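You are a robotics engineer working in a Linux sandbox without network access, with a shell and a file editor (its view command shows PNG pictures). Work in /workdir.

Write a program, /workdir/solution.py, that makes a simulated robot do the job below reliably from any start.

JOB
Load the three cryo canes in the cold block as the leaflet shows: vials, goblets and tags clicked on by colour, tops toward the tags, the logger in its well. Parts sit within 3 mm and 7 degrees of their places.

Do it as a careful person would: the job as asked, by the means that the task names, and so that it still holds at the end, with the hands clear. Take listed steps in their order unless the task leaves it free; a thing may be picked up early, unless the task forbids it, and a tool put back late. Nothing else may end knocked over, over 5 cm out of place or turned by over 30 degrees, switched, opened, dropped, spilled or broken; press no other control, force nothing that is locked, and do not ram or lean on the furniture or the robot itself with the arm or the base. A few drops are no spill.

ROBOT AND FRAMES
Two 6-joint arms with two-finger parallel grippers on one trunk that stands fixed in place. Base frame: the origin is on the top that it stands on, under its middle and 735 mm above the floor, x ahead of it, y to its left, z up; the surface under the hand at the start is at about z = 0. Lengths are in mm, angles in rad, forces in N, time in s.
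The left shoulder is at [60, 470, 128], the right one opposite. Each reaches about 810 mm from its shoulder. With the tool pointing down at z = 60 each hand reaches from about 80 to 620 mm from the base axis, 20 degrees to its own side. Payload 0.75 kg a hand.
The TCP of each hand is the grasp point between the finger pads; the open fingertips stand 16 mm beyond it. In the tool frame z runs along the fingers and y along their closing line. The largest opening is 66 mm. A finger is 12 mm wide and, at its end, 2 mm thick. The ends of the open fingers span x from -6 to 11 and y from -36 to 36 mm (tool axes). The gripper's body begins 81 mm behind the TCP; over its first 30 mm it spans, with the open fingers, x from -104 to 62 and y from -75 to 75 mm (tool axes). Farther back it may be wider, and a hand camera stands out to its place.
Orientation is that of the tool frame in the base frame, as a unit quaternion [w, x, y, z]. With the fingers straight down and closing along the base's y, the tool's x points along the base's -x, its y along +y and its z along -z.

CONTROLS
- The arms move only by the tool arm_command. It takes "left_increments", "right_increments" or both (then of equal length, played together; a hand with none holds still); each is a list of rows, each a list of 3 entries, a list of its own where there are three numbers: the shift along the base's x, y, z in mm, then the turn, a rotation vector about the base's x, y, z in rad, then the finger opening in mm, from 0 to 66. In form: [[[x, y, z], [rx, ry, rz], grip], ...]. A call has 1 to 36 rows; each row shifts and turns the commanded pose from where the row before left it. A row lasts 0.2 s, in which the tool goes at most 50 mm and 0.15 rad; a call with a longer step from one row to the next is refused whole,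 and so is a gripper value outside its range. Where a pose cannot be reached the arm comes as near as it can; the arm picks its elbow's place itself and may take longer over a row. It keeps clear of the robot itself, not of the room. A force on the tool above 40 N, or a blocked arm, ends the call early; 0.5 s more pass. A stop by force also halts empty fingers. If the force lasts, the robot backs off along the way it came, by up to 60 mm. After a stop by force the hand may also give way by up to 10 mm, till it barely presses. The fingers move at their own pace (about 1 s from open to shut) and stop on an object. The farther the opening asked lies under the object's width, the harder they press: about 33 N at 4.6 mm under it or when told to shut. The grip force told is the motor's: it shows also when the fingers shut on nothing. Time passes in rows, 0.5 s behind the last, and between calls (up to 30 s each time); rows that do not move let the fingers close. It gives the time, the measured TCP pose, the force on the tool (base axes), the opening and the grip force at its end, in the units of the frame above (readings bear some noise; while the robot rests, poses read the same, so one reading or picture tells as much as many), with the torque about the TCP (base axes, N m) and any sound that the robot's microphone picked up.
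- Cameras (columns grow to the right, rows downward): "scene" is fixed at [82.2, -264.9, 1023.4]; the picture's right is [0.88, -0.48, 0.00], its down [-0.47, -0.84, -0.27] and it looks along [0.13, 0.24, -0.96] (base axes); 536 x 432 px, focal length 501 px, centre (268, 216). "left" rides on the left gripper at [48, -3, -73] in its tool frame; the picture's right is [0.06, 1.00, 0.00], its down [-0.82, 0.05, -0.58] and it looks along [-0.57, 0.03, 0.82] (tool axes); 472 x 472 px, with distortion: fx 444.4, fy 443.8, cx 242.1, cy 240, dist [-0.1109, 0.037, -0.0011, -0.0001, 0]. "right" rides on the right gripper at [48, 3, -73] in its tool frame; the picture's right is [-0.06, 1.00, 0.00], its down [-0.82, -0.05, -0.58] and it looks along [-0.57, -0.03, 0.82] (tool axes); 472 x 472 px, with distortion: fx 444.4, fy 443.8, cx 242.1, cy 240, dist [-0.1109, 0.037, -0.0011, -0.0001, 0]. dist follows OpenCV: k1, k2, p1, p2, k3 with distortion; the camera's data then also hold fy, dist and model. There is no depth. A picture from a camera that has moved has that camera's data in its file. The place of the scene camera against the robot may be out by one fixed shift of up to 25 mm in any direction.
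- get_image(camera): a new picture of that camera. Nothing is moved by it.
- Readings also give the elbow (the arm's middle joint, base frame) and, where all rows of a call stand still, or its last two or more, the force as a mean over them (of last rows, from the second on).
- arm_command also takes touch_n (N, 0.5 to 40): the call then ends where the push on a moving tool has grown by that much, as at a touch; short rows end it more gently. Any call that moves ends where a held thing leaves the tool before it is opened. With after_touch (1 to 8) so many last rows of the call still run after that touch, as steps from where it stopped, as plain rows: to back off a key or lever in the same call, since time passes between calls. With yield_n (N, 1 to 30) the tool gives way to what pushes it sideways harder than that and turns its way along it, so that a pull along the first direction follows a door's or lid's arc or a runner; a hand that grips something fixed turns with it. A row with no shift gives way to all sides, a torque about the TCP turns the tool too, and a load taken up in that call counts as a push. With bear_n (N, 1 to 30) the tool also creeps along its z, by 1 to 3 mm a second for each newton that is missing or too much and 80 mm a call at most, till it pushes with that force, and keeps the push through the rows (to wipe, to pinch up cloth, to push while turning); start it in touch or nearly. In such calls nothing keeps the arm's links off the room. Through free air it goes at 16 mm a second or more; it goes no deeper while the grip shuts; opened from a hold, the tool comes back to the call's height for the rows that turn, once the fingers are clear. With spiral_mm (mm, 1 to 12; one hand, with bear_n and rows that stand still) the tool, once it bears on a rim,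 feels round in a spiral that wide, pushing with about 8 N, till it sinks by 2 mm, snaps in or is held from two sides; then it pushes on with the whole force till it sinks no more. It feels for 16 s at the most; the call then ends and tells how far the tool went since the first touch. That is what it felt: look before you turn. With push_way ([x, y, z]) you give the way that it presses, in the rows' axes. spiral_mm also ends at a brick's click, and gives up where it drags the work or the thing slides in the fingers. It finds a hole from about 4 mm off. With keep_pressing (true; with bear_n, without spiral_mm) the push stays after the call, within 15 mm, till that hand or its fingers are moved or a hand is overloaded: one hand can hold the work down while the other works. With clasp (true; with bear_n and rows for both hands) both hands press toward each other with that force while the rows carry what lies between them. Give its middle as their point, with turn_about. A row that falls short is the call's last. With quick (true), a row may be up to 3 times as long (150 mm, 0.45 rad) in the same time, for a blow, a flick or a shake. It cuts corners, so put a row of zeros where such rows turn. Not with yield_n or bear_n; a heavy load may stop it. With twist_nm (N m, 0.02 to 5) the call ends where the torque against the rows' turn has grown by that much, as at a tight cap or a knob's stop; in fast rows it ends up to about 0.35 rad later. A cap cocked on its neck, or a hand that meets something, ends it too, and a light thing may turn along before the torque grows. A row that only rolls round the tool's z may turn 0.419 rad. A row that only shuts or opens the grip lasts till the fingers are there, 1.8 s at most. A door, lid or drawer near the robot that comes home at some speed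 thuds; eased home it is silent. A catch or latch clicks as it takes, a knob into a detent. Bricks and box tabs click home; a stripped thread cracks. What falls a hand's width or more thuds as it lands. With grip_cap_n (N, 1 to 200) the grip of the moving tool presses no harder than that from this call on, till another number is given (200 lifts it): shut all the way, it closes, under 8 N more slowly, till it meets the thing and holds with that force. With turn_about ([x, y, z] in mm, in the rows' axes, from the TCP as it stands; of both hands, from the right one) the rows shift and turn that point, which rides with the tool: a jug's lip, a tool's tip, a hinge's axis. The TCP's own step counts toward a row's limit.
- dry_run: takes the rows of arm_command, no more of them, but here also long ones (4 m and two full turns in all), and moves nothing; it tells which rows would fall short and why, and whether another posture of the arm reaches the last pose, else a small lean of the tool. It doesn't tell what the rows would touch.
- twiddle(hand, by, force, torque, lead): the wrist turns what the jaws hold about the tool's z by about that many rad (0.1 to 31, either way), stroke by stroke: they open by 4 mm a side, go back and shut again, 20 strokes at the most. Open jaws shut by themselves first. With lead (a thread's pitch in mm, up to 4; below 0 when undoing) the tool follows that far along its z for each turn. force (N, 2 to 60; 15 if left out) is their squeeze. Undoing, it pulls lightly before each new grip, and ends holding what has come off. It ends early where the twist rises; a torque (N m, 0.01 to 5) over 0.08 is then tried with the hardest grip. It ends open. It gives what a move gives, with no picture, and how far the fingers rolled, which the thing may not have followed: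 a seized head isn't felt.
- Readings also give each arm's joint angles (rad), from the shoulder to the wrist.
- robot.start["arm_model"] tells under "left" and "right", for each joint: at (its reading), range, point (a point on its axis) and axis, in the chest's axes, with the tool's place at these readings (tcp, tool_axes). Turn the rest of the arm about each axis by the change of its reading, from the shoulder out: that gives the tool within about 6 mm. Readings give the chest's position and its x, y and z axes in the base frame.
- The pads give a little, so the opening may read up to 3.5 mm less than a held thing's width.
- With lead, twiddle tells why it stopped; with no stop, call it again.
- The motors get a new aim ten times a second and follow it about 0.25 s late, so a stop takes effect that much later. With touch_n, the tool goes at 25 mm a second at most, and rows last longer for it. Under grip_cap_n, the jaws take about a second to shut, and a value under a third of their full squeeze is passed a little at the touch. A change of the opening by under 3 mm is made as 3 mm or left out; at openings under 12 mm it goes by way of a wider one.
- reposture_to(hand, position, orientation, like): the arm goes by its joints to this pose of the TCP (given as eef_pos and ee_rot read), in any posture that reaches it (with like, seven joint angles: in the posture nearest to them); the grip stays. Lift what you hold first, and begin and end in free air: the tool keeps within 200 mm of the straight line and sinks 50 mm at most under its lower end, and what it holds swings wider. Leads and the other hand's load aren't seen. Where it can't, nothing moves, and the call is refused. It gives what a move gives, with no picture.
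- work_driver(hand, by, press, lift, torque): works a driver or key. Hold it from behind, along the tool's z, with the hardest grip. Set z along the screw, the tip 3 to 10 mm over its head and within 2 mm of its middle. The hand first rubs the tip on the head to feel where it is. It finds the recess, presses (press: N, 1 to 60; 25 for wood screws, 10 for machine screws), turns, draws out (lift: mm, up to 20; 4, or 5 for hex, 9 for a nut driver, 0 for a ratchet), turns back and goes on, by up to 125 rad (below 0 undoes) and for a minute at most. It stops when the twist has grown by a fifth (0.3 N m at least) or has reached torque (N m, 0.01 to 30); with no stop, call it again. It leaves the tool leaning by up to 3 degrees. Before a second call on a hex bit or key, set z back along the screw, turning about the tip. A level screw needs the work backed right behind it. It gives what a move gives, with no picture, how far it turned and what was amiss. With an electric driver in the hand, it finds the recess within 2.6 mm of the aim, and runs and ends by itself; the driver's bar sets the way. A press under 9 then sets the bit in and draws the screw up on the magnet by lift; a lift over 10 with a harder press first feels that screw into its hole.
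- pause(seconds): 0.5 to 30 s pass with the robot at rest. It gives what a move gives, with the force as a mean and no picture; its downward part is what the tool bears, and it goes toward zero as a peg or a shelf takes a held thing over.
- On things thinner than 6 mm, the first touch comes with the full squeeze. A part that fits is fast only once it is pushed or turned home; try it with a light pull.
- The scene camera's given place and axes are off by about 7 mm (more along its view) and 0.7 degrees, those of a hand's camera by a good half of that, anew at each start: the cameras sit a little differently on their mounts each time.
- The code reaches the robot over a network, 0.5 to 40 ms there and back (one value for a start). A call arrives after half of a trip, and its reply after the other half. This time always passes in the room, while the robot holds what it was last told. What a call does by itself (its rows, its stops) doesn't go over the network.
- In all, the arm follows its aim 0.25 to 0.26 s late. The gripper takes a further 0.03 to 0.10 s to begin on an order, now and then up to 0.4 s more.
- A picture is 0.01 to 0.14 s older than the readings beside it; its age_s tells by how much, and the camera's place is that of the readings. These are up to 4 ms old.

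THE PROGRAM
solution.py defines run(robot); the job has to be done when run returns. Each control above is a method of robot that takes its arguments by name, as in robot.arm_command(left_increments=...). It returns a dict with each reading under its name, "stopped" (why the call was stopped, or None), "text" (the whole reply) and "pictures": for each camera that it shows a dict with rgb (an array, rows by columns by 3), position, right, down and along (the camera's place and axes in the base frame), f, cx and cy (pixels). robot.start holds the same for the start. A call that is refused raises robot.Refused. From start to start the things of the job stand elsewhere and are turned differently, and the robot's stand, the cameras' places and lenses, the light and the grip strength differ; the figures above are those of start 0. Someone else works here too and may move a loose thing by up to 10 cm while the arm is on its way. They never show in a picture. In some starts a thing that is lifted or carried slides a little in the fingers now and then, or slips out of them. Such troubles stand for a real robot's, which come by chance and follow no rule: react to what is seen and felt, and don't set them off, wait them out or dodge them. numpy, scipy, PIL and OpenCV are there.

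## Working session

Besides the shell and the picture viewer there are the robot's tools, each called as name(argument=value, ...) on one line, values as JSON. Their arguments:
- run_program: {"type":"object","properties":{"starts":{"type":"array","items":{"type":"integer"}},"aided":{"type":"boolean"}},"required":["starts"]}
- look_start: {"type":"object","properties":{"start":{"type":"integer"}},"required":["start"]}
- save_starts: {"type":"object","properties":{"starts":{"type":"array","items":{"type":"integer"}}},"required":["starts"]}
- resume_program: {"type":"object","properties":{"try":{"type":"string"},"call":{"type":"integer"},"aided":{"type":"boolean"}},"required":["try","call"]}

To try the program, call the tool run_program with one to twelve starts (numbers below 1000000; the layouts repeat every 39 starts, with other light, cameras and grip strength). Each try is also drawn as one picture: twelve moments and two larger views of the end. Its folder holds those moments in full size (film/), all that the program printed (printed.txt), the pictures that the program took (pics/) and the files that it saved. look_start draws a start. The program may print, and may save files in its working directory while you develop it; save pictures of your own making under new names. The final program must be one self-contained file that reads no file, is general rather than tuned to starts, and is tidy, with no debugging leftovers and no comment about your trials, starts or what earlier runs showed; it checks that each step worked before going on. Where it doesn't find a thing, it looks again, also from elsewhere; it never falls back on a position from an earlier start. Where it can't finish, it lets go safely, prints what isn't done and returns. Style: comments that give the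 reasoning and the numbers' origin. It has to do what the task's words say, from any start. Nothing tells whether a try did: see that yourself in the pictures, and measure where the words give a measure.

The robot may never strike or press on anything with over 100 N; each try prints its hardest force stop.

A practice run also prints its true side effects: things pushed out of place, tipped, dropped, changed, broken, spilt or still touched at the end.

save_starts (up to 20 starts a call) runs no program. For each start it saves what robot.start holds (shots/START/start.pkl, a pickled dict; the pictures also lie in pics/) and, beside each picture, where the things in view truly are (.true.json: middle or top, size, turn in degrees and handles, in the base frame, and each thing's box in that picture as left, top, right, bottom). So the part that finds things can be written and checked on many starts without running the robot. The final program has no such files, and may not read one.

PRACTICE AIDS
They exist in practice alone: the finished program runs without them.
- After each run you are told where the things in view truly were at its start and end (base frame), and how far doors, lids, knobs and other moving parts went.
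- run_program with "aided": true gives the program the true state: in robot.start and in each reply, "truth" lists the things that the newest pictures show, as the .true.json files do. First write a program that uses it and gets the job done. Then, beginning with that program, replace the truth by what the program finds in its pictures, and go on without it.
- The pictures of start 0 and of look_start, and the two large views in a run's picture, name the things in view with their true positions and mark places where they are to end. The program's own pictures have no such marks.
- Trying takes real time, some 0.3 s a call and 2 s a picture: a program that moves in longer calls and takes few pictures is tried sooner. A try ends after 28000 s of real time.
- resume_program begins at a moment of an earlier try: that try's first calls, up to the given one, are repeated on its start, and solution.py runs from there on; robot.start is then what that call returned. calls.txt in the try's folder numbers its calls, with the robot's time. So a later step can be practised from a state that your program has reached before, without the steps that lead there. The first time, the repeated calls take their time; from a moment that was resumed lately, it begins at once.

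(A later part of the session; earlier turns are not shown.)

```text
truly, at the start (base frame, mm): red cane middle [325.0, -225.0, 22.0], turned 180.0 degrees; blue cane middle [325.0, -265.0, 22.0], turned 180.0 degrees; green cane middle [325.0, -185.0, 22.0], turned 180.0 degrees; temperature logger middle [354.0, -77.0, 31.0], turned 11.0 degrees; red vial middle [230.0, 235.0, 14.0], turned -90.0 degrees; red vial middle [290.0, 372.0, 14.0], turned -158.0 degrees; red vial middle [314.0, 235.0, 14.0], turned -90.0 degrees; red vial middle [356.0, 315.0, 14.0], turned -90.0 degrees; red vial middle [511.0, 336.0, 6.0], turned 130.0 degrees; blue vial middle [213.0, 344.0, 14.0], turned 31.0 degrees; blue vial middle [272.0, 235.0, 14.0], turned -90.0 degrees; blue vial middle [314.0, 315.0, 14.0], turned -90.0 degrees; blue vial middle [356.0, 235.0, 14.0], turned 90.0 degrees; blue vial middle [420.0, 201.0, 14.0], turned 23.0 degrees; straw goblet middle [257.0, -315.0, 14.0], turned 180.0 degrees; straw goblet middle [397.0, -315.0, 14.0], turned 180.0 degrees
truly, at the end (base frame, mm): red cane middle [325.0, -225.0, 22.0], turned 180.0 degrees; blue cane middle [325.0, -265.0, 22.0], turned 180.0 degrees; green cane middle [325.0, -185.0, 22.0], turned 180.0 degrees; temperature logger middle [354.0, -77.0, 31.0], turned 11.0 degrees; red vial middle [230.0, 235.0, 14.0], turned -90.0 degrees; red vial middle [290.0, 372.0, 14.0], turned -158.0 degrees; red vial middle [314.0, 235.0, 14.0], turned -90.0 degrees; red vial middle [356.0, 315.0, 14.0], turned -90.0 degrees; red vial middle [511.0, 336.0, 6.0], turned 130.0 degrees; blue vial middle [213.0, 344.0, 14.0], turned 31.0 degrees; blue vial middle [272.0, 235.0, 14.0], turned -90.0 degrees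; blue vial middle [314.0, 315.0, 14.0], turned -90.0 degrees; blue vial middle [356.0, 235.0, 14.0], turned 90.0 degrees; blue vial middle [420.0, 201.0, 14.0], turned 23.0 degrees; straw goblet middle [257.0, -315.0, 14.0], turned 180.0 degrees; straw goblet middle [397.0, -315.0, 14.0], turned 180.0 degrees
1.37 2.33] [ -5.51   1.21 -10.77  -0.65   5.67  -2.02]
left [358.31 151.24 209.01] 0.9 426 [ 1.06 -0.92  0.29 -0.18  0.07 -0.09] [1.24 1.99 1.47 0.29 0.3  0.25]
   arrive [-0.35 -1.06  0.32] [ 6.19 -1.18 -0.   -5.35 -1.8   3.02]
left [352.57 281.18 206.43] 0.92 513 [-0.93 -0.53 -0.23 -0.12  0.12  0.03] [1.85 1.59 1.54 0.34 0.36 0.34]
   arrive [ 0.69 -0.42 -0.91] [ 1.28  5.55 -2.98 -0.85  1.66  3.19]
left [352.62 397.88 217.23] 0.89 415 [-0.32 -0.5   0.57 -0.12  0.06  0.19] [1.47 1.39 1.01 0.27 0.27 0.25]
   arrive [ 0.67 -0.26 -0.7 ] [-4.88  3.33  0.23  2.7  -2.34  1.36]
left [174.   408.49 217.65] 0.84 628 [ 0.22 -1.51  0.96  0.07  0.18 -0.02] [1.64 1.6  1.71 0.34 0.39 0.3 ]
   arrive [1.53 0.78 0.49] [-3.2  -1.94 -0.71 -5.2  -0.66  0.21]
left [166.59 294.23 216.68] 0.9 1085 [-0.48  0.36 -1.23  0.   -0.16 -0.05] [1.31 1.48 1.08 0.3  0.29 0.29]
   arrive [ 0.76 -0.23 -1.18] [ 0.65  2.28  0.95 -3.98 -3.83  2.51]
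left [240.66 119.83  74.88] 0.97 804 [ 1.29 -0.08  0.1  -0.15  0.3   0.11] [1.43 1.9  1.37 0.4  0.36 0.42]
   settle [ 0.12 -0.28 -0.89] 0.52 3
   settle [-0.85 -0.43 -0.8 ] 0.59 3
left [241.07 120.1   62.71] 0.96 694 [-0.03  0.12  0.07  0.01  0.05 -0.01] [0.44 1.9  0.35 0.11 0.16 0.08]
   arrive [-2.41 -4.34  0.66] [12.91 -1.55 -0.53  2.08 -4.34 14.66]
left [313.75 251.24  49.4 ] 0.86 409 [-0.69  0.01  0.52  0.1  -0.11 -0.07] [1.36 1.94 1.03 0.28 0.32 0.3 ]
   settle [-0.09 -0.22 -0.84] 0.22 7
   settle [-0.37  0.56  0.39] 0.84 0
left [313.7  250.29  38.35] 0.84 343 [ 0.04 -0.31 -0.01  0.03  0.01  0.04] [0.5  0.42 0.39 0.16 0.17 0.1 ]
   arrive [-0.23 -0.34  0.1 ] [ 0.79 -0.19 -0.14  0.85  0.21  0.6 ]
left [299.93 300.56  49.22] 0.82 325 [ 0.36 -0.19 -0.09  0.15 -0.01  0.1 ] [2.06 1.67 1.06 0.43 0.45 0.56]
   settle [-0.6   0.32 -0.56] 0.43 2
   settle [-1.63  0.05 -0.9 ] 0.78 3
left [299.82 300.21  38.  ] 0.79 300 [ 0.01 -0.09  0.14  0.05  0.08  0.02] [0.39 0.42 0.37 0.14 0.13 0.09]
   arrive [-2.55  0.85  0.29] [  1.42 -13.14   9.65  -5.76  -3.06   4.25]
[[ 0.7   2.16 -0.37  0.18  1.2   0.72]
 [ 0.   -2.18 -1.94 -8.   -7.95 -0.  ]
 [ 5.44  3.83  4.51  3.82  4.12  1.98]
 [ 0.    1.14  0.99 -0.    0.06 -0.  ]]
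[[ -7.62  -2.31   0.24  -0.02  -0.08  -0.59]
 [  1.16  -0.55   0.27   0.02  -0.01   0.16]
 [-22.69   3.2   -0.37  61.69  -0.68   3.32]
 [ -2.88  -1.     1.15  -0.21   0.32   0.29]
 [  0.    -0.11  -0.01   0.03  -0.51   0.  ]
 [ -0.1    0.     0.25   0.23  -0.19  -0.01]
 [ -0.01  -0.1    0.18   0.09   0.03   0.03]]
real 115 cpu 8 at 20:55:08

start 14: the program ran to its end; ended at 133 s after 124 calls; force stops 0; side effects: none; picture: runs/010_start14/film.png
truly, at the start (base frame, mm): red cane middle [325.0, -325.0, 22.0], turned 180.0 degrees; blue cane middle [325.0, -365.0, 22.0], turned 180.0 degrees; green cane middle [325.0, -285.0, 22.0], turned 180.0 degrees; temperature logger middle [464.0, -233.0, 31.0], turned 163.0 degrees; red vial middle [230.0, 135.0, 14.0], turned -90.0 degrees; red vial middle [272.0, 215.0, 14.0], turned 90.0 degrees; red vial middle [314.0, 135.0, 14.0], turned -90.0 degrees; red vial middle [377.0, 281.0, 14.0], turned 90.0 degrees; red vial middle [420.0, 272.0, 14.0], turned 68.0 degrees; blue vial middle [182.0, 196.0, 14.0], turned 67.0 degrees; blue vial middle [272.0, 135.0, 14.0], turned -90.0 degrees; blue vial middle [315.0, 261.0, 14.0], turned 138.0 degrees; blue vial middle [356.0, 135.0, 14.0], turned 90.0 degrees; blue vial middle [464.0, 124.0, 14.0], turned 92.0 degrees; straw goblet middle [311.0, -547.0, 6.0], turned 39.0 degrees; straw goblet middle [397.0, -415.0, 14.0], turned 180.0 degrees
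truly, at the end (base frame, mm): red cane middle [325.0, -325.0, 22.0], turned 180.0 degrees; blue cane middle [325.0, -365.0, 22.0], turned 180.0 degrees; green cane middle [325.0, -285.0, 22.0], turned 180.0 degrees; temperature logger middle [464.0, -233.0, 31.0], turned 163.0 degrees; red vial middle [230.0, 135.0, 14.0], turned -90.0 degrees; red vial middle [272.0, 215.0, 14.0], turned 90.0 degrees; red vial middle [314.0, 135.0, 14.0], turned -90.0 degrees; red vial middle [377.0, 281.0, 14.0], turned 90.0 degrees; red vial middle [420.0, 272.0, 14.0], turned 68.0 degrees; blue vial middle [182.0, 196.0, 14.0], turned 67.0 degrees; blue vial middle [272.0, 135.0, 14.0], turned -90.0 degrees; blue vial middle [315.0, 261.0, 14.0], turned 138.0 degrees; blue vial middle [356.0, 135.0, 14.0], turned 90.0 degrees; blue vial middle [464.0, 124.0, 14.0], turned 92.0 degrees; straw goblet middle [311.0, -547.0, 6.0], turned 39.0 degrees; straw goblet middle [397.0, -415.0, 14.0], turned 180.0 degrees
rive [ 1.27  2.58 -1.18] [-4.54  0.45  3.32 -1.93  2.66 -5.22]
left [339.12 195.55 156.5 ] 0.92 668 [ 0.03 -1.19 -0.29  0.08  0.08  0.05] [1.08 1.69 1.05 0.23 0.27 0.24]
   arrive [-0.52  0.17  0.71] [-0.85 -4.2   3.68  2.75 -2.23  1.95]
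left [362.44 297.65 185.92] 0.87 468 [ 0.58  0.18 -0.   -0.02  0.07 -0.05] [1.22 0.99 0.92 0.21 0.23 0.22]
   arrive [-1.28 -0.82  1.38] [ 3.41 -1.53 -1.8   0.98  5.23  0.93]
left [349.98 414.33 198.42] 0.85 361 [0.33 0.21 0.25 0.1  0.05 0.18] [1.43 1.24 1.18 0.27 0.28 0.24]
   arrive [ 0.22 -0.5  -1.19] [ 3.6   2.09  1.97 -2.56 -4.32  3.66]
left [179.74 430.49 195.31] 0.8 591 [ 0.12 -0.33 -0.21  0.07  0.07 -0.  ] [1.62 1.69 1.8  0.4  0.39 0.31]
   arrive [-0.51  0.7   0.38] [ 0.34 -3.58  3.04  0.41 -0.45  4.23]
left [171.06 303.2  196.31] 0.91 948 [-0.27  0.05 -0.87 -0.01 -0.16  0.04] [1.28 1.37 1.1  0.29 0.29 0.28]
   arrive [ 2.14 -0.26  1.54] [ -4.91   4.46 -12.5    2.33   8.86   4.53]
left [243.78 120.97  76.93] 1.0 1004 [ 0.58  0.17  0.68 -0.03  0.37 -0.09] [1.35 1.5  1.33 0.33 0.31 0.33]
   settle [ 2.3   1.12 -0.15] 0.57 4
   settle [ 1.2   0.88 -0.91] 0.97 7
left [240.54 120.39  63.04] 0.99 856 [ 0.37 -0.07  0.04 -0.02  0.07 -0.02] [0.5  0.81 0.38 0.11 0.16 0.08]
   arrive [1.58 0.31 0.34] [-0.74  3.37 -5.95 -5.44  4.63 -1.43]
left [314.53 251.06  48.39] 0.9 496 [-0.16 -0.39  0.33  0.13 -0.11 -0.07] [1.29 1.34 1.07 0.29 0.31 0.3 ]
   settle [ 0.06 -0.18 -1.17] 1.94 8
   settle [-0.54 -0.66  1.13] 0.77 1
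left [314.43 250.02  37.13] 0.9 430 [-0.01 -0.03 -0.02  0.04 -0.01 -0.05] [0.56 0.47 0.41 0.17 0.18 0.1 ]
   arrive [-1.35 -1.05 -1.32] [ 2.56  2.7   1.28  3.8  -1.67 -2.82]
left [300.04 300.34  48.7 ] 0.88 374 [ 0.4   0.33  0.17 -0.07 -0.15 -0.15] [2.13 1.85 1.12 0.49 0.44 0.59]
   settle [ 0.33  0.42 -0.62] 0.47 3
   settle [-0.08  1.58 -1.26] 1.37 8
left [299.03 299.84  38.08] 0.87 377 [ 0.05 -0.24  0.12  0.03 -0.02 -0.05] [0.39 0.48 0.37 0.15 0.11 0.09]
   arrive [-2.1  -0.89 -0.31] [ 8.65 -7.08  7.04 -6.01 -0.03  5.58]
[[-1.46  1.36 -1.16 -1.35  0.86  0.78]
 [ 0.   -2.23 -1.79 -8.   -7.99 -0.  ]
 [ 0.41  4.54  4.55  2.67  4.19  3.29]
 [ 0.    0.9   0.87 -0.   -0.06 -0.  ]]
[[-12.95  -4.34  -0.43   0.01   0.11  -0.29]
 [  0.26   0.48  -0.18  -0.01   0.06   0.04]
 [ -5.19  -5.48   0.28   4.84 -20.73  26.23]
 [  0.25  -0.91  -0.7   -0.05  -0.64  -0.34]
 [  0.    -0.14   0.32   0.01   0.13   0.  ]
 [ -0.34   0.08   0.42   0.32  -0.29  -0.06]
 [  0.19  -0.13   0.28   0.03  -0.03  -0.06]]
real 126 cpu 9 at 20:55:39

start 16: the program ran to its end; ended at 104 s after 93 calls; force stops 0; side effects: none; picture: runs/010_start16/film.png
truly, at the start (base frame, mm): red cane middle [325.0, -175.0, 22.0], turned 180.0 degrees; blue cane middle [325.0, -215.0, 22.0], turned 180.0 degrees; green cane middle [325.0, -135.0, 22.0], turned 180.0 degrees; temperature logger middle [428.0, 25.0, 31.0], turned -145.0 degrees; red vial middle [224.0, 314.0, 14.0], turned 179.0 degrees; red vial middle [291.0, 505.0, 6.0], turned -19.0 degrees; red vial middle [314.0, 285.0, 14.0], turned -90.0 degrees; red vial middle [409.0, 440.0, 14.0], turned -40.0 degrees; red vial middle [464.0, 344.0, 14.0], turned -32.0 degrees; blue vial middle [196.0, 407.0, 14.0],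 turned -167.0 degrees; blue vial middle [272.0, 285.0, 14.0], turned -90.0 degrees; blue vial middle [340.0, 463.0, 6.0], turned 178.0 degrees; blue vial middle [356.0, 285.0, 14.0], turned 90.0 degrees; blue vial middle [438.0, 274.0, 14.0], turned 33.0 degrees; straw goblet middle [255.0, -243.0, 14.0], turned 2.0 degrees; straw goblet middle [413.0, -308.0, 14.0], turned -78.0 degrees
truly, at the end (base frame, mm): red cane middle [325.0, -175.0, 22.0], turned 180.0 degrees; blue cane middle [325.0, -215.0, 22.0], turned 180.0 degrees; green cane middle [325.0, -135.0, 22.0], turned 180.0 degrees; temperature logger middle [428.0, 25.0, 31.0], turned -145.0 degrees; red vial middle [224.0, 314.0, 14.0], turned 179.0 degrees; red vial middle [291.0, 505.0, 6.0], turned -19.0 degrees; red vial middle [314.0, 285.0, 14.0], turned -90.0 degrees; red vial middle [409.0, 440.0, 14.0], turned -40.0 degrees; red vial middle [464.0, 344.0, 14.0], turned -32.0 degrees; blue vial middle [196.0, 407.0, 14.0], turned -167.0 degrees; blue vial middle [272.0, 285.0, 14.0], turned -90.0 degrees; blue vial middle [340.0, 463.0, 6.0], turned 178.0 degrees; blue vial middle [356.0, 285.0, 14.0], turned 90.0 degrees; blue vial middle [438.0, 274.0, 14.0], turned 33.0 degrees; straw goblet middle [255.0, -243.0, 14.0], turned 2.0 degrees; straw goblet middle [413.0, -308.0, 14.0], turned -78.0 degrees
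2.52]
   arrive [ 0.32  1.55 -0.48] [-3.18 -0.83  3.44 -0.41  0.34 -2.6 ]
left [354.11 149.96 191.1 ] 0.91 419 [ 0.06 -1.11  0.36  0.    0.06 -0.15] [1.29 2.15 1.58 0.3  0.31 0.26]
   arrive [-1.57 -0.48  0.37] [ 1.52 -0.02  0.81  2.87  5.46  4.42]
left [380.3  263.23 203.13] 0.92 647 [-0.09 -0.62 -0.01  0.    0.02  0.07] [1.48 1.44 0.97 0.26 0.26 0.24]
   arrive [0.16 0.13 0.04] [ 1.05  2.42 -2.35 -2.16  2.8  -1.57]
left [349.81 395.92 203.9 ] 0.86 323 [-0.61  0.26  1.04  0.02 -0.07  0.07] [1.69 1.6  1.25 0.31 0.33 0.3 ]
   arrive [-0.32 -1.46 -0.23] [ 6.47  0.66  0.79  3.68 -0.21 11.71]
left [170.37 396.12 203.52] 0.87 474 [0.94 0.11 1.27 0.06 0.2  0.03] [1.82 1.66 1.7  0.33 0.45 0.31]
   arrive [ 1.91 -0.98 -0.1 ] [-5.41  1.85 -3.43  0.1  -5.32  3.56]
left [164.04 292.1  200.65] 0.87 1174 [-0.1   0.26 -1.75  0.02 -0.06 -0.01] [1.41 1.53 1.17 0.32 0.31 0.3 ]
   arrive [1.44 0.95 0.46] [-3.36 -0.16 -1.37 -2.72  2.25  0.97]
left [242.26 120.43  75.72] 0.99 929 [ 1.51 -0.25  0.11  0.05  0.41 -0.28] [1.5  1.95 1.39 0.41 0.38 0.44]
   settle [ 1.    0.31 -0.68] 0.64 8
   settle [0.11 0.2  0.  ] 0.42 0
left [241.04 120.09  63.18] 0.97 801 [ 0.03 -0.11  0.18 -0.    0.08  0.03] [0.49 0.94 0.37 0.11 0.16 0.08]
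   arrive [-1.38 -1.65  0.7 ] [ 5.31 -2.87  0.57  2.68  0.45 -0.02]
left [313.06 250.08  50.45] 0.88 470 [-0.71 -0.62  0.14  0.22 -0.13 -0.05] [1.33 1.29 1.03 0.29 0.33 0.31]
   settle [-0.28 -0.77 -0.15] 0.59 2
   settle [-0.3   0.01 -0.3 ] 0.64 0
left [313.82 250.24  37.84] 0.89 409 [ 0.08  0.19  0.15  0.02 -0.03 -0.02] [0.56 0.45 0.42 0.16 0.18 0.1 ]
   arrive [-0.82  0.32  0.54] [-0.85 -2.63  0.63  1.46  3.42 -4.62]
left [298.78 300.52  50.13] 0.84 351 [-1.13  0.23 -0.11  0.12 -0.36 -0.27] [1.97 1.56 1.04 0.39 0.44 0.5 ]
   settle [-0.39 -0.11  0.15] 0.44 0
   settle [-0.3   0.27  0.17] 0.49 3
left [299.99 300.07  37.19] 0.84 343 [ 0.25 -0.07 -0.3   0.   -0.    0.07] [0.42 0.51 0.4  0.17 0.13 0.1 ]
   arrive [0.52 0.81 0.8 ] [-3.27 -0.85 -2.   -0.15 -0.66 -0.8 ]
[[-0.06 -0.07  1.25 -0.09 -2.45 -0.93]
 [ 0.   -2.1  -1.67 -7.99 -8.12 -0.  ]
 [ 1.18  4.47  3.8   2.98  3.99  1.45]
 [ 0.    1.2   0.78 -0.   -0.02 -0.  ]]
[[ -4.55   7.67   0.16   0.02  -0.12  -0.25]
 [ -0.03  -0.61   0.01   0.16  -0.04  -0.05]
 [  6.51   2.01   3.92 -46.48   3.15  15.84]
 [ -1.85  -0.07  -0.39  -0.31   0.53   0.08]
 [  0.    -0.01   0.08   0.05   0.02   0.  ]
 [ -0.15   0.03  -0.02   0.34  -0.21  -0.04]
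 [ -0.09   0.05  -0.16   0.11  -0.13  -0.01]]
real 105 cpu 8 at 20:54:56

start 21: the program ran to its end; ended at 123 s after 120 calls; force stops 0; side effects: none; picture: runs/010_start21/film.png
truly, at the start (base frame, mm): red cane middle [325.0, -175.0, 22.0], turned 180.0 degrees; blue cane middle [325.0, -215.0, 22.0], turned 180.0 degrees; green cane middle [325.0, -135.0, 22.0], turned 180.0 degrees; temperature logger middle [414.0, -65.0, 31.0], turned 177.0 degrees; red vial middle [224.0, 255.0, 14.0], turned -14.0 degrees; red vial middle [272.0, 455.0, 13.0], turned -82.0 degrees; red vial middle [314.0, 285.0, 14.0], turned -90.0 degrees; red vial middle [356.0, 365.0, 14.0], turned -90.0 degrees; red vial middle [467.0, 378.0, 14.0], turned 52.0 degrees; blue vial middle [189.0, 429.0, 14.0], turned 93.0 degrees; blue vial middle [272.0, 285.0, 14.0], turned -90.0 degrees; blue vial middle [358.0, 524.0, 6.0], turned 166.0 degrees; blue vial middle [356.0, 285.0, 14.0], turned 90.0 degrees; blue vial middle [417.0, 261.0, 14.0], turned -104.0 degrees; straw goblet middle [219.0, -370.0, 6.0], turned 170.0 degrees; straw goblet middle [409.0, -314.0, 14.0], turned 65.0 degrees
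truly, at the end (base frame, mm): red cane middle [325.0, -175.0, 22.0], turned 180.0 degrees; blue cane middle [325.0, -215.0, 22.0], turned 180.0 degrees; green cane middle [325.0, -135.0, 22.0], turned 180.0 degrees; temperature logger middle [414.0, -65.0, 31.0], turned 177.0 degrees; red vial middle [224.0, 255.0, 14.0], turned -14.0 degrees; red vial middle [272.0, 455.0, 13.0], turned -82.0 degrees; red vial middle [314.0, 285.0, 14.0], turned -90.0 degrees; red vial middle [356.0, 365.0, 14.0], turned -90.0 degrees; red vial middle [467.0, 378.0, 14.0], turned 52.0 degrees; blue vial middle [189.0, 429.0, 14.0], turned 93.0 degrees; blue vial middle [272.0, 285.0, 14.0], turned -90.0 degrees; blue vial middle [358.0, 524.0, 6.0], turned 166.0 degrees; blue vial middle [356.0, 285.0, 14.0], turned 90.0 degrees; blue vial middle [417.0, 261.0, 14.0], turned -104.0 degrees; straw goblet middle [219.0, -370.0, 6.0], turned 170.0 degrees; straw goblet middle [409.0, -314.0, 14.0], turned 65.0 degrees
2.63 0.71 3.51] [ -4.68   1.7  -15.71  -2.05   7.29  -0.06]
left [356.74 149.93 205.13] 0.88 403 [ 0.41 -0.06 -0.99  0.09  0.1   0.  ] [1.33 2.22 1.67 0.31 0.32 0.27]
   arrive [1.9  0.31 4.1 ] [  0.89   8.65 -26.45  -7.76  19.33  -3.24]
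left [386.43 262.91 217.37] 0.91 612 [ 0.75 -0.88 -0.7   0.05  0.   -0.03] [1.46 1.42 0.96 0.26 0.26 0.23]
   arrive [-1.12 -2.48 -0.5 ] [  4.67 -10.37  11.62   6.12 -12.41   0.86]
left [350.63 395.03 213.99] 0.84 343 [0.09 0.41 0.3  0.13 0.12 0.08] [1.74 1.58 1.3  0.31 0.34 0.31]
   arrive [3.41 0.43 2.26] [ -8.35  -0.3  -12.52  -0.48  -3.9   -1.51]
left [175.66 403.15 217.59] 0.84 591 [ 0.93 -0.59  1.43  0.22  0.41 -0.01] [1.79 1.6  1.69 0.32 0.43 0.3 ]
   arrive [-1.84 -0.53  0.  ] [7.85 0.96 0.81 2.08 3.36 6.91]
left [161.67 290.63 212.69] 0.85 1144 [ 0.09  0.38 -0.99 -0.17 -0.13  0.05] [1.37 1.5  1.15 0.32 0.31 0.3 ]
   arrive [3.36 1.53 3.29] [-7.23 -1.43 -9.61 -5.2  11.26 -1.56]
left [242.02 118.58  77.01] 0.97 857 [ 0.67  0.11  0.69 -0.41  0.45  0.16] [1.49 1.99 1.41 0.41 0.37 0.44]
   settle [ 0.51 -1.01  1.33] 0.55 5
   settle [ 0.66 -1.07 -0.38] 0.81 3
left [240.35 120.2   63.2 ] 0.96 727 [-0.08  0.15 -0.22 -0.    0.1  -0.04] [0.47 1.96 0.37 0.12 0.16 0.08]
   arrive [-0.37  0.48  1.77] [ 1.06 -9.25  3.98 -2.57 -2.29  6.22]
left [314.42 249.02  50.29] 0.84 413 [-0.49 -0.31 -0.15  0.13 -0.26  0.05] [1.4  1.93 1.02 0.29 0.32 0.31]
   settle [ 0.92 -0.4   0.78] 0.36 7
   settle [ 0.65 -0.36 -0.68] 0.95 3
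left [313.64 250.11  36.64] 0.81 343 [-0.21  0.01 -0.12  0.03 -0.1  -0.12] [0.52 0.43 0.4  0.16 0.18 0.1 ]
   arrive [ 0.27 -0.85  0.13] [ 2.59  1.18 -1.64 -0.18 -0.63 -9.47]
left [300.27 299.39  49.17] 0.8 326 [ 0.75 -0.27 -0.1   0.18  0.17  0.16] [2.07 1.59 1.04 0.4  0.44 0.52]
   settle [ 0.7  -0.59 -0.11] 0.43 2
   settle [-0.22 -1.68  0.36] 0.84 7
left [299.59 300.16  38.4 ] 0.79 310 [ 0.33 -0.03  0.13  0.05  0.02 -0.01] [0.41 0.44 0.39 0.15 0.14 0.1 ]
   arrive [-0.46 -0.16 -0.3 ] [ 1.46 -3.72  3.91 -1.11 -3.16  3.62]
[[ 1.    1.25  0.1   0.07  0.85 -0.1 ]
 [ 0.   -2.48 -1.98 -8.   -7.95 -0.  ]
 [ 2.63  3.68  3.43  2.74  3.25  2.21]
 [ 0.    1.34  0.61 -0.   -0.04 -0.  ]]
[[  2.48 -22.57  -0.31  -0.     0.16  -0.39]
 [  0.05   0.55  -0.01  -0.04   0.24   0.02]
 [ -2.42  -3.72  -3.68  15.93 -10.39   0.61]
 [ -0.97   0.34  -0.13  -0.56  -0.74   0.18]
 [  0.    -0.15  -0.24   0.1    0.27   0.  ]
 [ -0.13   0.12  -0.03  -0.09  -0.38  -0.01]
 [  0.23   0.04  -0.04   0.1    0.04  -0.01]]
real 121 cpu 8 at 20:55:12

start 23: the program ran to its end; ended at 129 s after 124 calls; force stops 0; side effects: none; picture: runs/010_start23/film.png
truly, at the start (base frame, mm): red cane middle [325.0, -275.0, 22.0], turned 180.0 degrees; blue cane middle [325.0, -315.0, 22.0], turned 180.0 degrees; green cane middle [325.0, -235.0, 22.0], turned 180.0 degrees; temperature logger middle [356.0, -177.0, 31.0], turned -142.0 degrees; red vial middle [218.0, 177.0, 14.0], turned -135.0 degrees; red vial middle [258.0, 326.0, 14.0], turned -60.0 degrees; red vial middle [314.0, 185.0, 14.0], turned -90.0 degrees; red vial middle [336.0, 327.0, 14.0], turned -47.0 degrees; red vial middle [487.0, 264.0, 13.0], turned -17.0 degrees; blue vial middle [230.0, 265.0, 14.0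], turned -90.0 degrees; blue vial middle [272.0, 185.0, 14.0], turned -90.0 degrees; blue vial middle [314.0, 265.0, 14.0], turned -90.0 degrees; blue vial middle [373.0, 233.0, 14.0], turned 68.0 degrees; blue vial middle [467.0, 196.0, 14.0], turned -59.0 degrees; straw goblet middle [257.0, -365.0, 14.0], turned -180.0 degrees; straw goblet middle [471.0, -400.0, 14.0], turned -138.0 degrees
truly, at the end (base frame, mm): red cane middle [325.0, -275.0, 22.0], turned 180.0 degrees; blue cane middle [325.0, -315.0, 22.0], turned 180.0 degrees; green cane middle [325.0, -235.0, 22.0], turned 180.0 degrees; temperature logger middle [356.0, -177.0, 31.0], turned -142.0 degrees; red vial middle [218.0, 177.0, 14.0], turned -135.0 degrees; red vial middle [258.0, 326.0, 14.0], turned -60.0 degrees; red vial middle [314.0, 185.0, 14.0], turned -90.0 degrees; red vial middle [336.0, 327.0, 14.0], turned -47.0 degrees; red vial middle [487.0, 264.0, 13.0], turned -17.0 degrees; blue vial middle [230.0, 265.0, 14.0], turned -90.0 degrees; blue vial middle [272.0, 185.0, 14.0], turned -90.0 degrees; blue vial middle [314.0, 265.0, 14.0], turned -90.0 degrees; blue vial middle [373.0, 233.0, 14.0], turned 68.0 degrees; blue vial middle [467.0, 196.0, 14.0], turned -59.0 degrees; straw goblet middle [257.0, -365.0, 14.0], turned -180.0 degrees; straw goblet middle [471.0, -400.0, 14.0], turned -138.0 degrees
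rrive [1.53 1.74 1.95] [-3.5  -2.   -3.59 -3.5   5.34 -3.67]
left [335.01 189.22 160.63] 0.95 646 [-0.01 -1.04  1.42  0.21  0.1  -0.43] [1.65 1.91 1.63 0.39 0.42 0.42]
   arrive [ 0.26  0.58 -0.01] [-0.92 -1.94  2.52 -1.28 -2.43 -0.55]
left [361.09 290.42 184.44] 0.9 490 [ 0.78 -0.46  0.15 -0.32 -0.13  0.01] [1.34 1.12 0.97 0.22 0.25 0.22]
   arrive [-2.59 -0.6  -1.01] [ 4.71 -3.83 10.17  0.1  -1.48  1.07]
left [348.6  407.16 195.78] 0.83 369 [ 0.53 -0.16  1.2  -0.07 -0.08  0.13] [1.4  1.32 1.12 0.27 0.27 0.24]
   arrive [ 0.89 -0.05  0.73] [-6.44  5.56 -5.47  2.29  4.97 -2.16]
left [175.11 422.71 196.31] 0.78 514 [-0.49 -0.49  0.23  0.05  0.33  0.06] [1.65 1.68 2.03 0.37 0.4  0.3 ]
   arrive [-1.5  -0.33  0.53] [ 5.84  1.05 -1.79  0.16  4.54  3.37]
left [168.21 300.81 195.97] 0.92 979 [-0.32  0.98 -0.09  0.02  0.06  0.07] [1.31 1.51 1.11 0.3  0.29 0.28]
   arrive [2.18 0.62 0.41] [-3.07  1.79 -4.05 -4.11  3.51 -2.06]
left [242.33 117.13  76.33] 0.94 992 [ 0.99 -1.61 -0.05 -0.27 -0.19 -0.01] [1.33 1.56 1.31 0.34 0.32 0.34]
   settle [-0.51 -0.83  0.87] 0.77 8
   settle [-0.61 -0.05  0.52] 0.83 0
left [240.16 119.88  63.16] 0.94 807 [-0.07 -0.04 -0.37 -0.02  0.08 -0.02] [0.49 0.79 0.39 0.11 0.16 0.08]
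   arrive [ 0.01 -1.55  0.76] [ 1.41 -1.27 -1.1   2.48 -3.59  4.02]
left [312.73 251.54  49.06] 0.89 483 [-0.65 -0.23  0.2   0.02 -0.13  0.03] [1.28 1.28 1.05 0.28 0.32 0.3 ]
   settle [ 1.24  0.72 -1.29] 0.88 8
   settle [ 0.24 -1.01  0.01] 0.75 4
left [313.9  250.62  36.38] 0.87 399 [-0.2   0.32 -0.68  0.04 -0.03  0.05] [0.57 0.45 0.42 0.16 0.18 0.09]
   arrive [ 1.44 -0.63  0.05] [-1.79  4.58 -5.63  0.52  0.99 -6.95]
left [301.07 301.36  50.88] 0.82 346 [-0.05  0.63  0.1   0.32 -0.15  0.04] [2.05 1.77 1.09 0.46 0.42 0.55]
   settle [-1.3  -0.53 -1.  ] 0.68 8
   settle [-0.41 -0.09 -1.66] 0.98 7
left [300.25 300.46  38.  ] 0.83 326 [ 0.05 -0.07 -0.22  0.03 -0.01 -0.06] [0.42 0.51 0.39 0.16 0.13 0.09]
   arrive [ 0.33 -0.25 -0.56] [ 4.63 -0.59  2.31 -4.32 -4.11  4.  ]
[[ 1.25 -1.03 -0.34 -0.05 -0.18  0.26]
 [ 0.   -1.96 -1.56 -8.   -8.01  0.  ]
 [ 2.77  5.53  3.99  4.05  5.08  5.94]
 [ 0.    0.84  0.88  0.    0.01 -0.  ]]
[[-13.33   8.51  -0.78   0.09   0.09  -0.08]
 [  0.04   0.89  -0.38   0.12  -0.13  -0.01]
 [  1.79  -2.8   -2.17  16.03 -10.88 -66.01]
 [ -3.73   3.46   1.19   0.14  -2.98   0.13]
 [  0.     0.19  -0.56  -0.03   0.77   0.  ]
 [  0.04  -0.09   0.5    0.14  -0.22   0.15]
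 [  0.04   0.22  -0.08   0.1   -0.11  -0.01]]
real 120 cpu 9 at 20:55:38

start 27: the program ran to its end; ended at 104 s after 90 calls; force stops 0; side effects: none; picture: runs/010_start27/film.png
truly, at the start (base frame, mm): red cane middle [325.0, -425.0, 22.0], turned 180.0 degrees; blue cane middle [325.0, -465.0, 22.0], turned 180.0 degrees; green cane middle [325.0, -385.0, 22.0], turned 180.0 degrees; temperature logger middle [387.0, -319.0, 31.0], turned 76.0 degrees; red vial middle [230.0, 35.0, 14.0], turned -90.0 degrees; red vial middle [274.0, 197.0, 14.0], turned 61.0 degrees; red vial middle [314.0, 35.0, 14.0], turned -90.0 degrees; red vial middle [372.0, 150.0, 14.0], turned -72.0 degrees; red vial middle [429.0, 150.0, 14.0], turned -2.0 degrees; blue vial middle [152.0, 146.0, 11.0], turned 150.0 degrees; blue vial middle [272.0, 35.0, 14.0], turned -90.0 degrees; blue vial middle [314.0, 115.0, 14.0], turned -90.0 degrees; blue vial middle [356.0, 35.0, 14.0], turned 90.0 degrees; blue vial middle [438.0, 60.0, 14.0], turned -15.0 degrees; straw goblet middle [218.0, -545.0, 14.0], turned 49.0 degrees; straw goblet middle [425.0, -537.0, 14.0], turned 166.0 degrees
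truly, at the end (base frame, mm): red cane middle [325.0, -425.0, 22.0], turned 180.0 degrees; blue cane middle [325.0, -465.0, 22.0], turned 180.0 degrees; green cane middle [325.0, -385.0, 22.0], turned 180.0 degrees; temperature logger middle [387.0, -319.0, 31.0], turned 76.0 degrees; red vial middle [230.0, 35.0, 14.0], turned -90.0 degrees; red vial middle [274.0, 197.0, 14.0], turned 61.0 degrees; red vial middle [314.0, 35.0, 14.0], turned -90.0 degrees; red vial middle [372.0, 150.0, 14.0], turned -72.0 degrees; red vial middle [429.0, 150.0, 14.0], turned -2.0 degrees; blue vial middle [152.0, 146.0, 11.0], turned 150.0 degrees; blue vial middle [272.0, 35.0, 14.0], turned -90.0 degrees; blue vial middle [314.0, 115.0, 14.0], turned -90.0 degrees; blue vial middle [356.0, 35.0, 14.0], turned 90.0 degrees; blue vial middle [438.0, 60.0, 14.0], turned -15.0 degrees; straw goblet middle [218.0, -545.0, 14.0], turned 49.0 degrees; straw goblet middle [425.0, -537.0, 14.0], turned 166.0 degrees
   -1.1    1.42]
 [  0.    -0.13  -0.44   0.06   0.34   0.  ]
 [ -0.71  -0.21  -0.14  -0.13  -0.1   -0.05]
 [  0.05   0.58   0.26  -0.03  -0.15   0.03]]
   arrive [-1.66  1.52 -1.19] [ 1.34 -4.61 10.97  2.2  -3.2  -0.51]
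left [207.21 249.23 162.08] 0.93 1678 [-5.07 -0.79 -2.03  1.34 -1.3  -1.12] [ 9.28  8.02 11.67  3.21  2.71  2.74]
   arrive [ 1.41  1.08 -2.12] [-4.57  5.08 -1.78  2.96  3.12 -4.46]
left [322.65 233.8  125.66] 0.86 1035 [-1.33 -1.67  0.87  0.15 -0.01 -0.19] [1.17 1.77 1.14 0.26 0.29 0.28]
   arrive [ 0.59 -0.49  1.54] [-1.55  0.34 -5.64  2.45  2.76 -2.61]
left [337.49 337.19 167.82] 0.92 571 [ 0.25 -2.06  0.17 -0.38 -0.13 -0.22] [1.14 0.98 1.03 0.21 0.22 0.23]
   arrive [ 0.5  -1.03  1.45] [  2.15   2.81 -10.07  -1.83   4.85   2.11]
left [351.01 425.27 207.82] 0.83 384 [-1.49  2.37  0.48  0.18  0.23  0.27] [1.32 1.31 1.35 0.31 0.31 0.29]
   arrive [ 0.23 -1.22  1.96] [ -0.46   2.89 -10.2    2.42   6.75   2.44]
left [184.74 436.37 207.63] 0.84 623 [ 0.34 -0.97 -0.04 -0.03  0.01  0.3 ] [1.41 1.57 1.58 0.36 0.33 0.3 ]
   arrive [0.19 0.75 1.07] [ 0.28 -0.79 -1.68 -2.69  4.61 -1.32]
left [171.26 307.16 206.12] 0.88 894 [-0.88  0.74 -0.92  0.24  0.    0.1 ] [1.32 1.35 1.25 0.32 0.3  0.29]
   arrive [-2.1   1.77 -1.83] [ 4.01 -2.41 10.35 -4.88 -0.22  5.3 ]
left [313.96 248.23  48.84] 0.88 464 [ 1.23 -1.36  0.76 -0.04  0.03 -0.05] [1.3  1.46 1.2  0.32 0.33 0.35]
   settle [-0.49 -0.97 -1.45] 1.18 8
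   settle [-0.14 -1.2  -0.12] 0.82 2
left [313.56 250.31  36.41] 0.84 385 [-0.09  0.18 -1.23  0.11  0.02 -0.04] [0.54 0.45 0.39 0.17 0.19 0.1 ]
   arrive [-0.3  -1.51  0.91] [ 4.14 -2.43  0.52 -3.54 -5.65 -1.05]
left [298.64 300.62  51.52] 0.89 363 [-1.23  0.66 -0.    0.35 -0.46 -0.2 ] [2.16 1.92 1.12 0.5  0.42 0.59]
   settle [-0.91 -0.97 -0.77] 2.18 8
   settle [-0.35 -0.64 -1.9 ] 0.93 3
left [299.86 299.73  37.14] 0.87 343 [ 0.05 -0.11 -0.52  0.01  0.02  0.01] [0.38 0.46 0.38 0.15 0.12 0.09]
   arrive [ 0.47 -0.09  1.17] [ 3.83 -2.17 -2.21 -3.71 -0.86 -0.04]
[[-0.67 -0.48 -0.36 -0.85 -0.46 -1.16]
 [ 0.   -1.84 -2.25 -8.   -7.77  0.  ]
 [ 1.26  4.82  4.62  3.16  4.13  4.33]
 [ 0.    0.97  1.   -0.    0.    0.  ]]
[[  2.77 -10.67  -0.84   0.05  -0.1    0.15]
 [ -0.39  -0.15  -0.32   0.15  -0.25  -0.11]
 [ 16.34   7.03  -0.89 -19.29  13.51  -4.85]
 [ -6.86   1.32  -5.6    0.42  -4.26  -0.09]
 [  0.    -0.23  -0.71  -0.11   0.83   0.  ]
 [ -0.28   0.07   0.05  -0.02  -0.16   0.03]
 [ -0.06   0.09  -0.26   0.1   -0.14  -0.  ]]
real 102 cpu 8 at 20:54:36

start 34: the program ran to its end; ended at 121 s after 108 calls; force stops 0; side effects: none; picture: runs/010_start34/film.png
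truly, at the start (base frame, mm): red cane middle [325.0, -225.0, 22.0], turned 180.0 degrees; blue cane middle [325.0, -265.0, 22.0], turned 180.0 degrees; green cane middle [325.0, -185.0, 22.0], turned 180.0 degrees; temperature logger middle [406.0, -130.0, 31.0], turned 114.0 degrees; red vial middle [202.0, 220.0, 14.0], turned -153.0 degrees; red vial middle [272.0, 315.0, 14.0], turned 90.0 degrees; red vial middle [314.0, 235.0, 14.0], turned -90.0 degrees; red vial middle [356.0, 315.0, 14.0], turned -90.0 degrees; red vial middle [457.0, 309.0, 14.0], turned 86.0 degrees; blue vial middle [230.0, 315.0, 14.0], turned -90.0 degrees; blue vial middle [272.0, 235.0, 14.0], turned -90.0 degrees; blue vial middle [314.0, 315.0, 14.0], turned -90.0 degrees; blue vial middle [356.0, 235.0, 14.0], turned 90.0 degrees; blue vial middle [425.0, 186.0, 14.0], turned -180.0 degrees; straw goblet middle [291.0, -375.0, 13.0], turned 101.0 degrees; straw goblet middle [397.0, -315.0, 14.0], turned 180.0 degrees
truly, at the end (base frame, mm): red cane middle [325.0, -225.0, 22.0], turned 180.0 degrees; blue cane middle [325.0, -265.0, 22.0], turned 180.0 degrees; green cane middle [325.0, -185.0, 22.0], turned 180.0 degrees; temperature logger middle [406.0, -130.0, 31.0], turned 114.0 degrees; red vial middle [202.0, 220.0, 14.0], turned -153.0 degrees; red vial middle [272.0, 315.0, 14.0], turned 90.0 degrees; red vial middle [314.0, 235.0, 14.0], turned -90.0 degrees; red vial middle [356.0, 315.0, 14.0], turned -90.0 degrees; red vial middle [457.0, 309.0, 14.0], turned 86.0 degrees; blue vial middle [230.0, 315.0, 14.0], turned -90.0 degrees; blue vial middle [272.0, 235.0, 14.0], turned -90.0 degrees; blue vial middle [314.0, 315.0, 14.0], turned -90.0 degrees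; blue vial middle [356.0, 235.0, 14.0], turned 90.0 degrees; blue vial middle [425.0, 186.0, 14.0], turned -180.0 degrees; straw goblet middle [291.0, -375.0, 13.0], turned 101.0 degrees; straw goblet middle [397.0, -315.0, 14.0], turned 180.0 degrees
.86 -1.09  0.  ] [  0.99   6.86 -11.37  -1.53   4.69   5.22]
left [356.7  153.15 196.6 ] 0.93 400 [-0.57 -0.8  -0.61  0.24  0.19 -0.06] [1.36 2.31 1.74 0.32 0.33 0.28]
   arrive [ 0.03  1.83 -0.26] [-7.68 -4.09  7.55  7.19 -3.39 -1.43]
left [384.51 269.15 208.44] 0.92 581 [ 0.7  -1.19 -0.25  0.08 -0.13 -0.17] [1.54 1.48 1.02 0.28 0.27 0.24]
   arrive [ 1.44 -2.25  1.06] [ 6.54  3.74 -9.71 -0.14  2.11  0.89]
left [350.82 399.48 210.46] 0.88 321 [-0.49  0.82  0.34  0.23  0.03  0.02] [1.78 1.56 1.34 0.31 0.35 0.31]
   arrive [-1.37  0.2   0.95] [-0.63 -5.49  0.65  2.18  3.92  2.52]
left [169.89 408.6  210.45] 0.83 529 [ 0.76 -0.46  0.67  0.16  0.21 -0.09] [1.76 1.65 1.72 0.34 0.42 0.3 ]
   arrive [-0.43  2.89 -1.  ] [-4.64 -6.82 10.88 -1.42 -1.71 -1.97]
left [166.74 301.12 207.15] 0.92 1172 [ 0.33  0.58 -0.64 -0.1   0.21  0.09] [1.38 1.51 1.11 0.31 0.3  0.29]
   arrive [3.2  0.08 0.44] [-6.78  4.23 -7.31 -0.86  3.23 -9.17]
left [241.65 118.51  75.14] 0.95 844 [ 1.   -1.37  0.74  0.1   0.16 -0.58] [1.43 1.95 1.41 0.41 0.36 0.43]
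   settle [ 0.29 -0.95 -0.51] 2.4 8
   settle [ 0.09 -0.55  0.  ] 0.86 0
left [240.87 119.43  63.02] 0.94 737 [-0.14  0.03  0.   -0.03  0.08  0.05] [0.49 0.94 0.37 0.11 0.17 0.08]
   arrive [ 0.9  -2.05 -2.21] [ 2.76 10.86 -5.26  0.13 -2.76 -2.12]
left [313.45 249.39  48.97] 0.88 436 [-0.6  -0.75 -0.08  0.2  -0.13 -0.04] [1.3  1.28 1.02 0.28 0.32 0.3 ]
   settle [-0.78  0.33 -0.47] 0.47 3
   settle [-0.23 -0.51 -0.93] 0.9 0
left [314.05 249.12  37.46] 0.86 349 [ 0.24 -0.38  0.4   0.01 -0.03  0.  ] [0.52 0.44 0.41 0.17 0.18 0.09]
   arrive [-0.92 -1.37  0.99] [ 3.04 -5.65  2.49  3.79 -3.21 -1.15]
left [298.59 300.67  49.93] 0.79 260 [-1.76  0.13 -0.43  0.16 -0.1  -0.39] [2.03 1.63 1.07 0.42 0.45 0.54]
   settle [-0.49 -0.04  0.09] 0.5 0
   settle [ 0.64 -0.57  0.18] 0.93 0
left [300.58 299.42  38.11] 0.73 232 [-0.06 -0.04 -0.07  0.04  0.02 -0.05] [0.42 0.47 0.43 0.15 0.14 0.11]
   arrive [-1.45  0.32 -0.08] [ 0.18 -4.65  4.38 -1.16  0.58  5.39]
[[-0.04  4.63 -1.66 -0.82  0.11 -0.29]
 [ 0.   -2.6  -1.96 -7.98 -7.88 -0.  ]
 [ 3.02  4.42  4.16  2.42  3.86  2.33]
 [ 0.    0.93  0.79 -0.01  0.07 -0.  ]]
[[-16.16  22.33  -0.48   0.05   0.12   0.3 ]
 [ -0.55  -0.14  -0.22   0.09   0.09  -0.1 ]
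 [ 15.13  -1.47  -5.52 -71.22  -4.56  31.15]
 [ -2.31  -0.74  -2.08  -0.1   -1.43   0.18]
 [  0.    -0.09   0.41   0.03   0.71   0.  ]
 [  0.02  -0.06  -0.     0.14  -0.22  -0.06]
 [ -0.38  -0.21  -0.16   0.13  -0.01  -0.15]]
real 118 cpu 10 at 20:55:29
```

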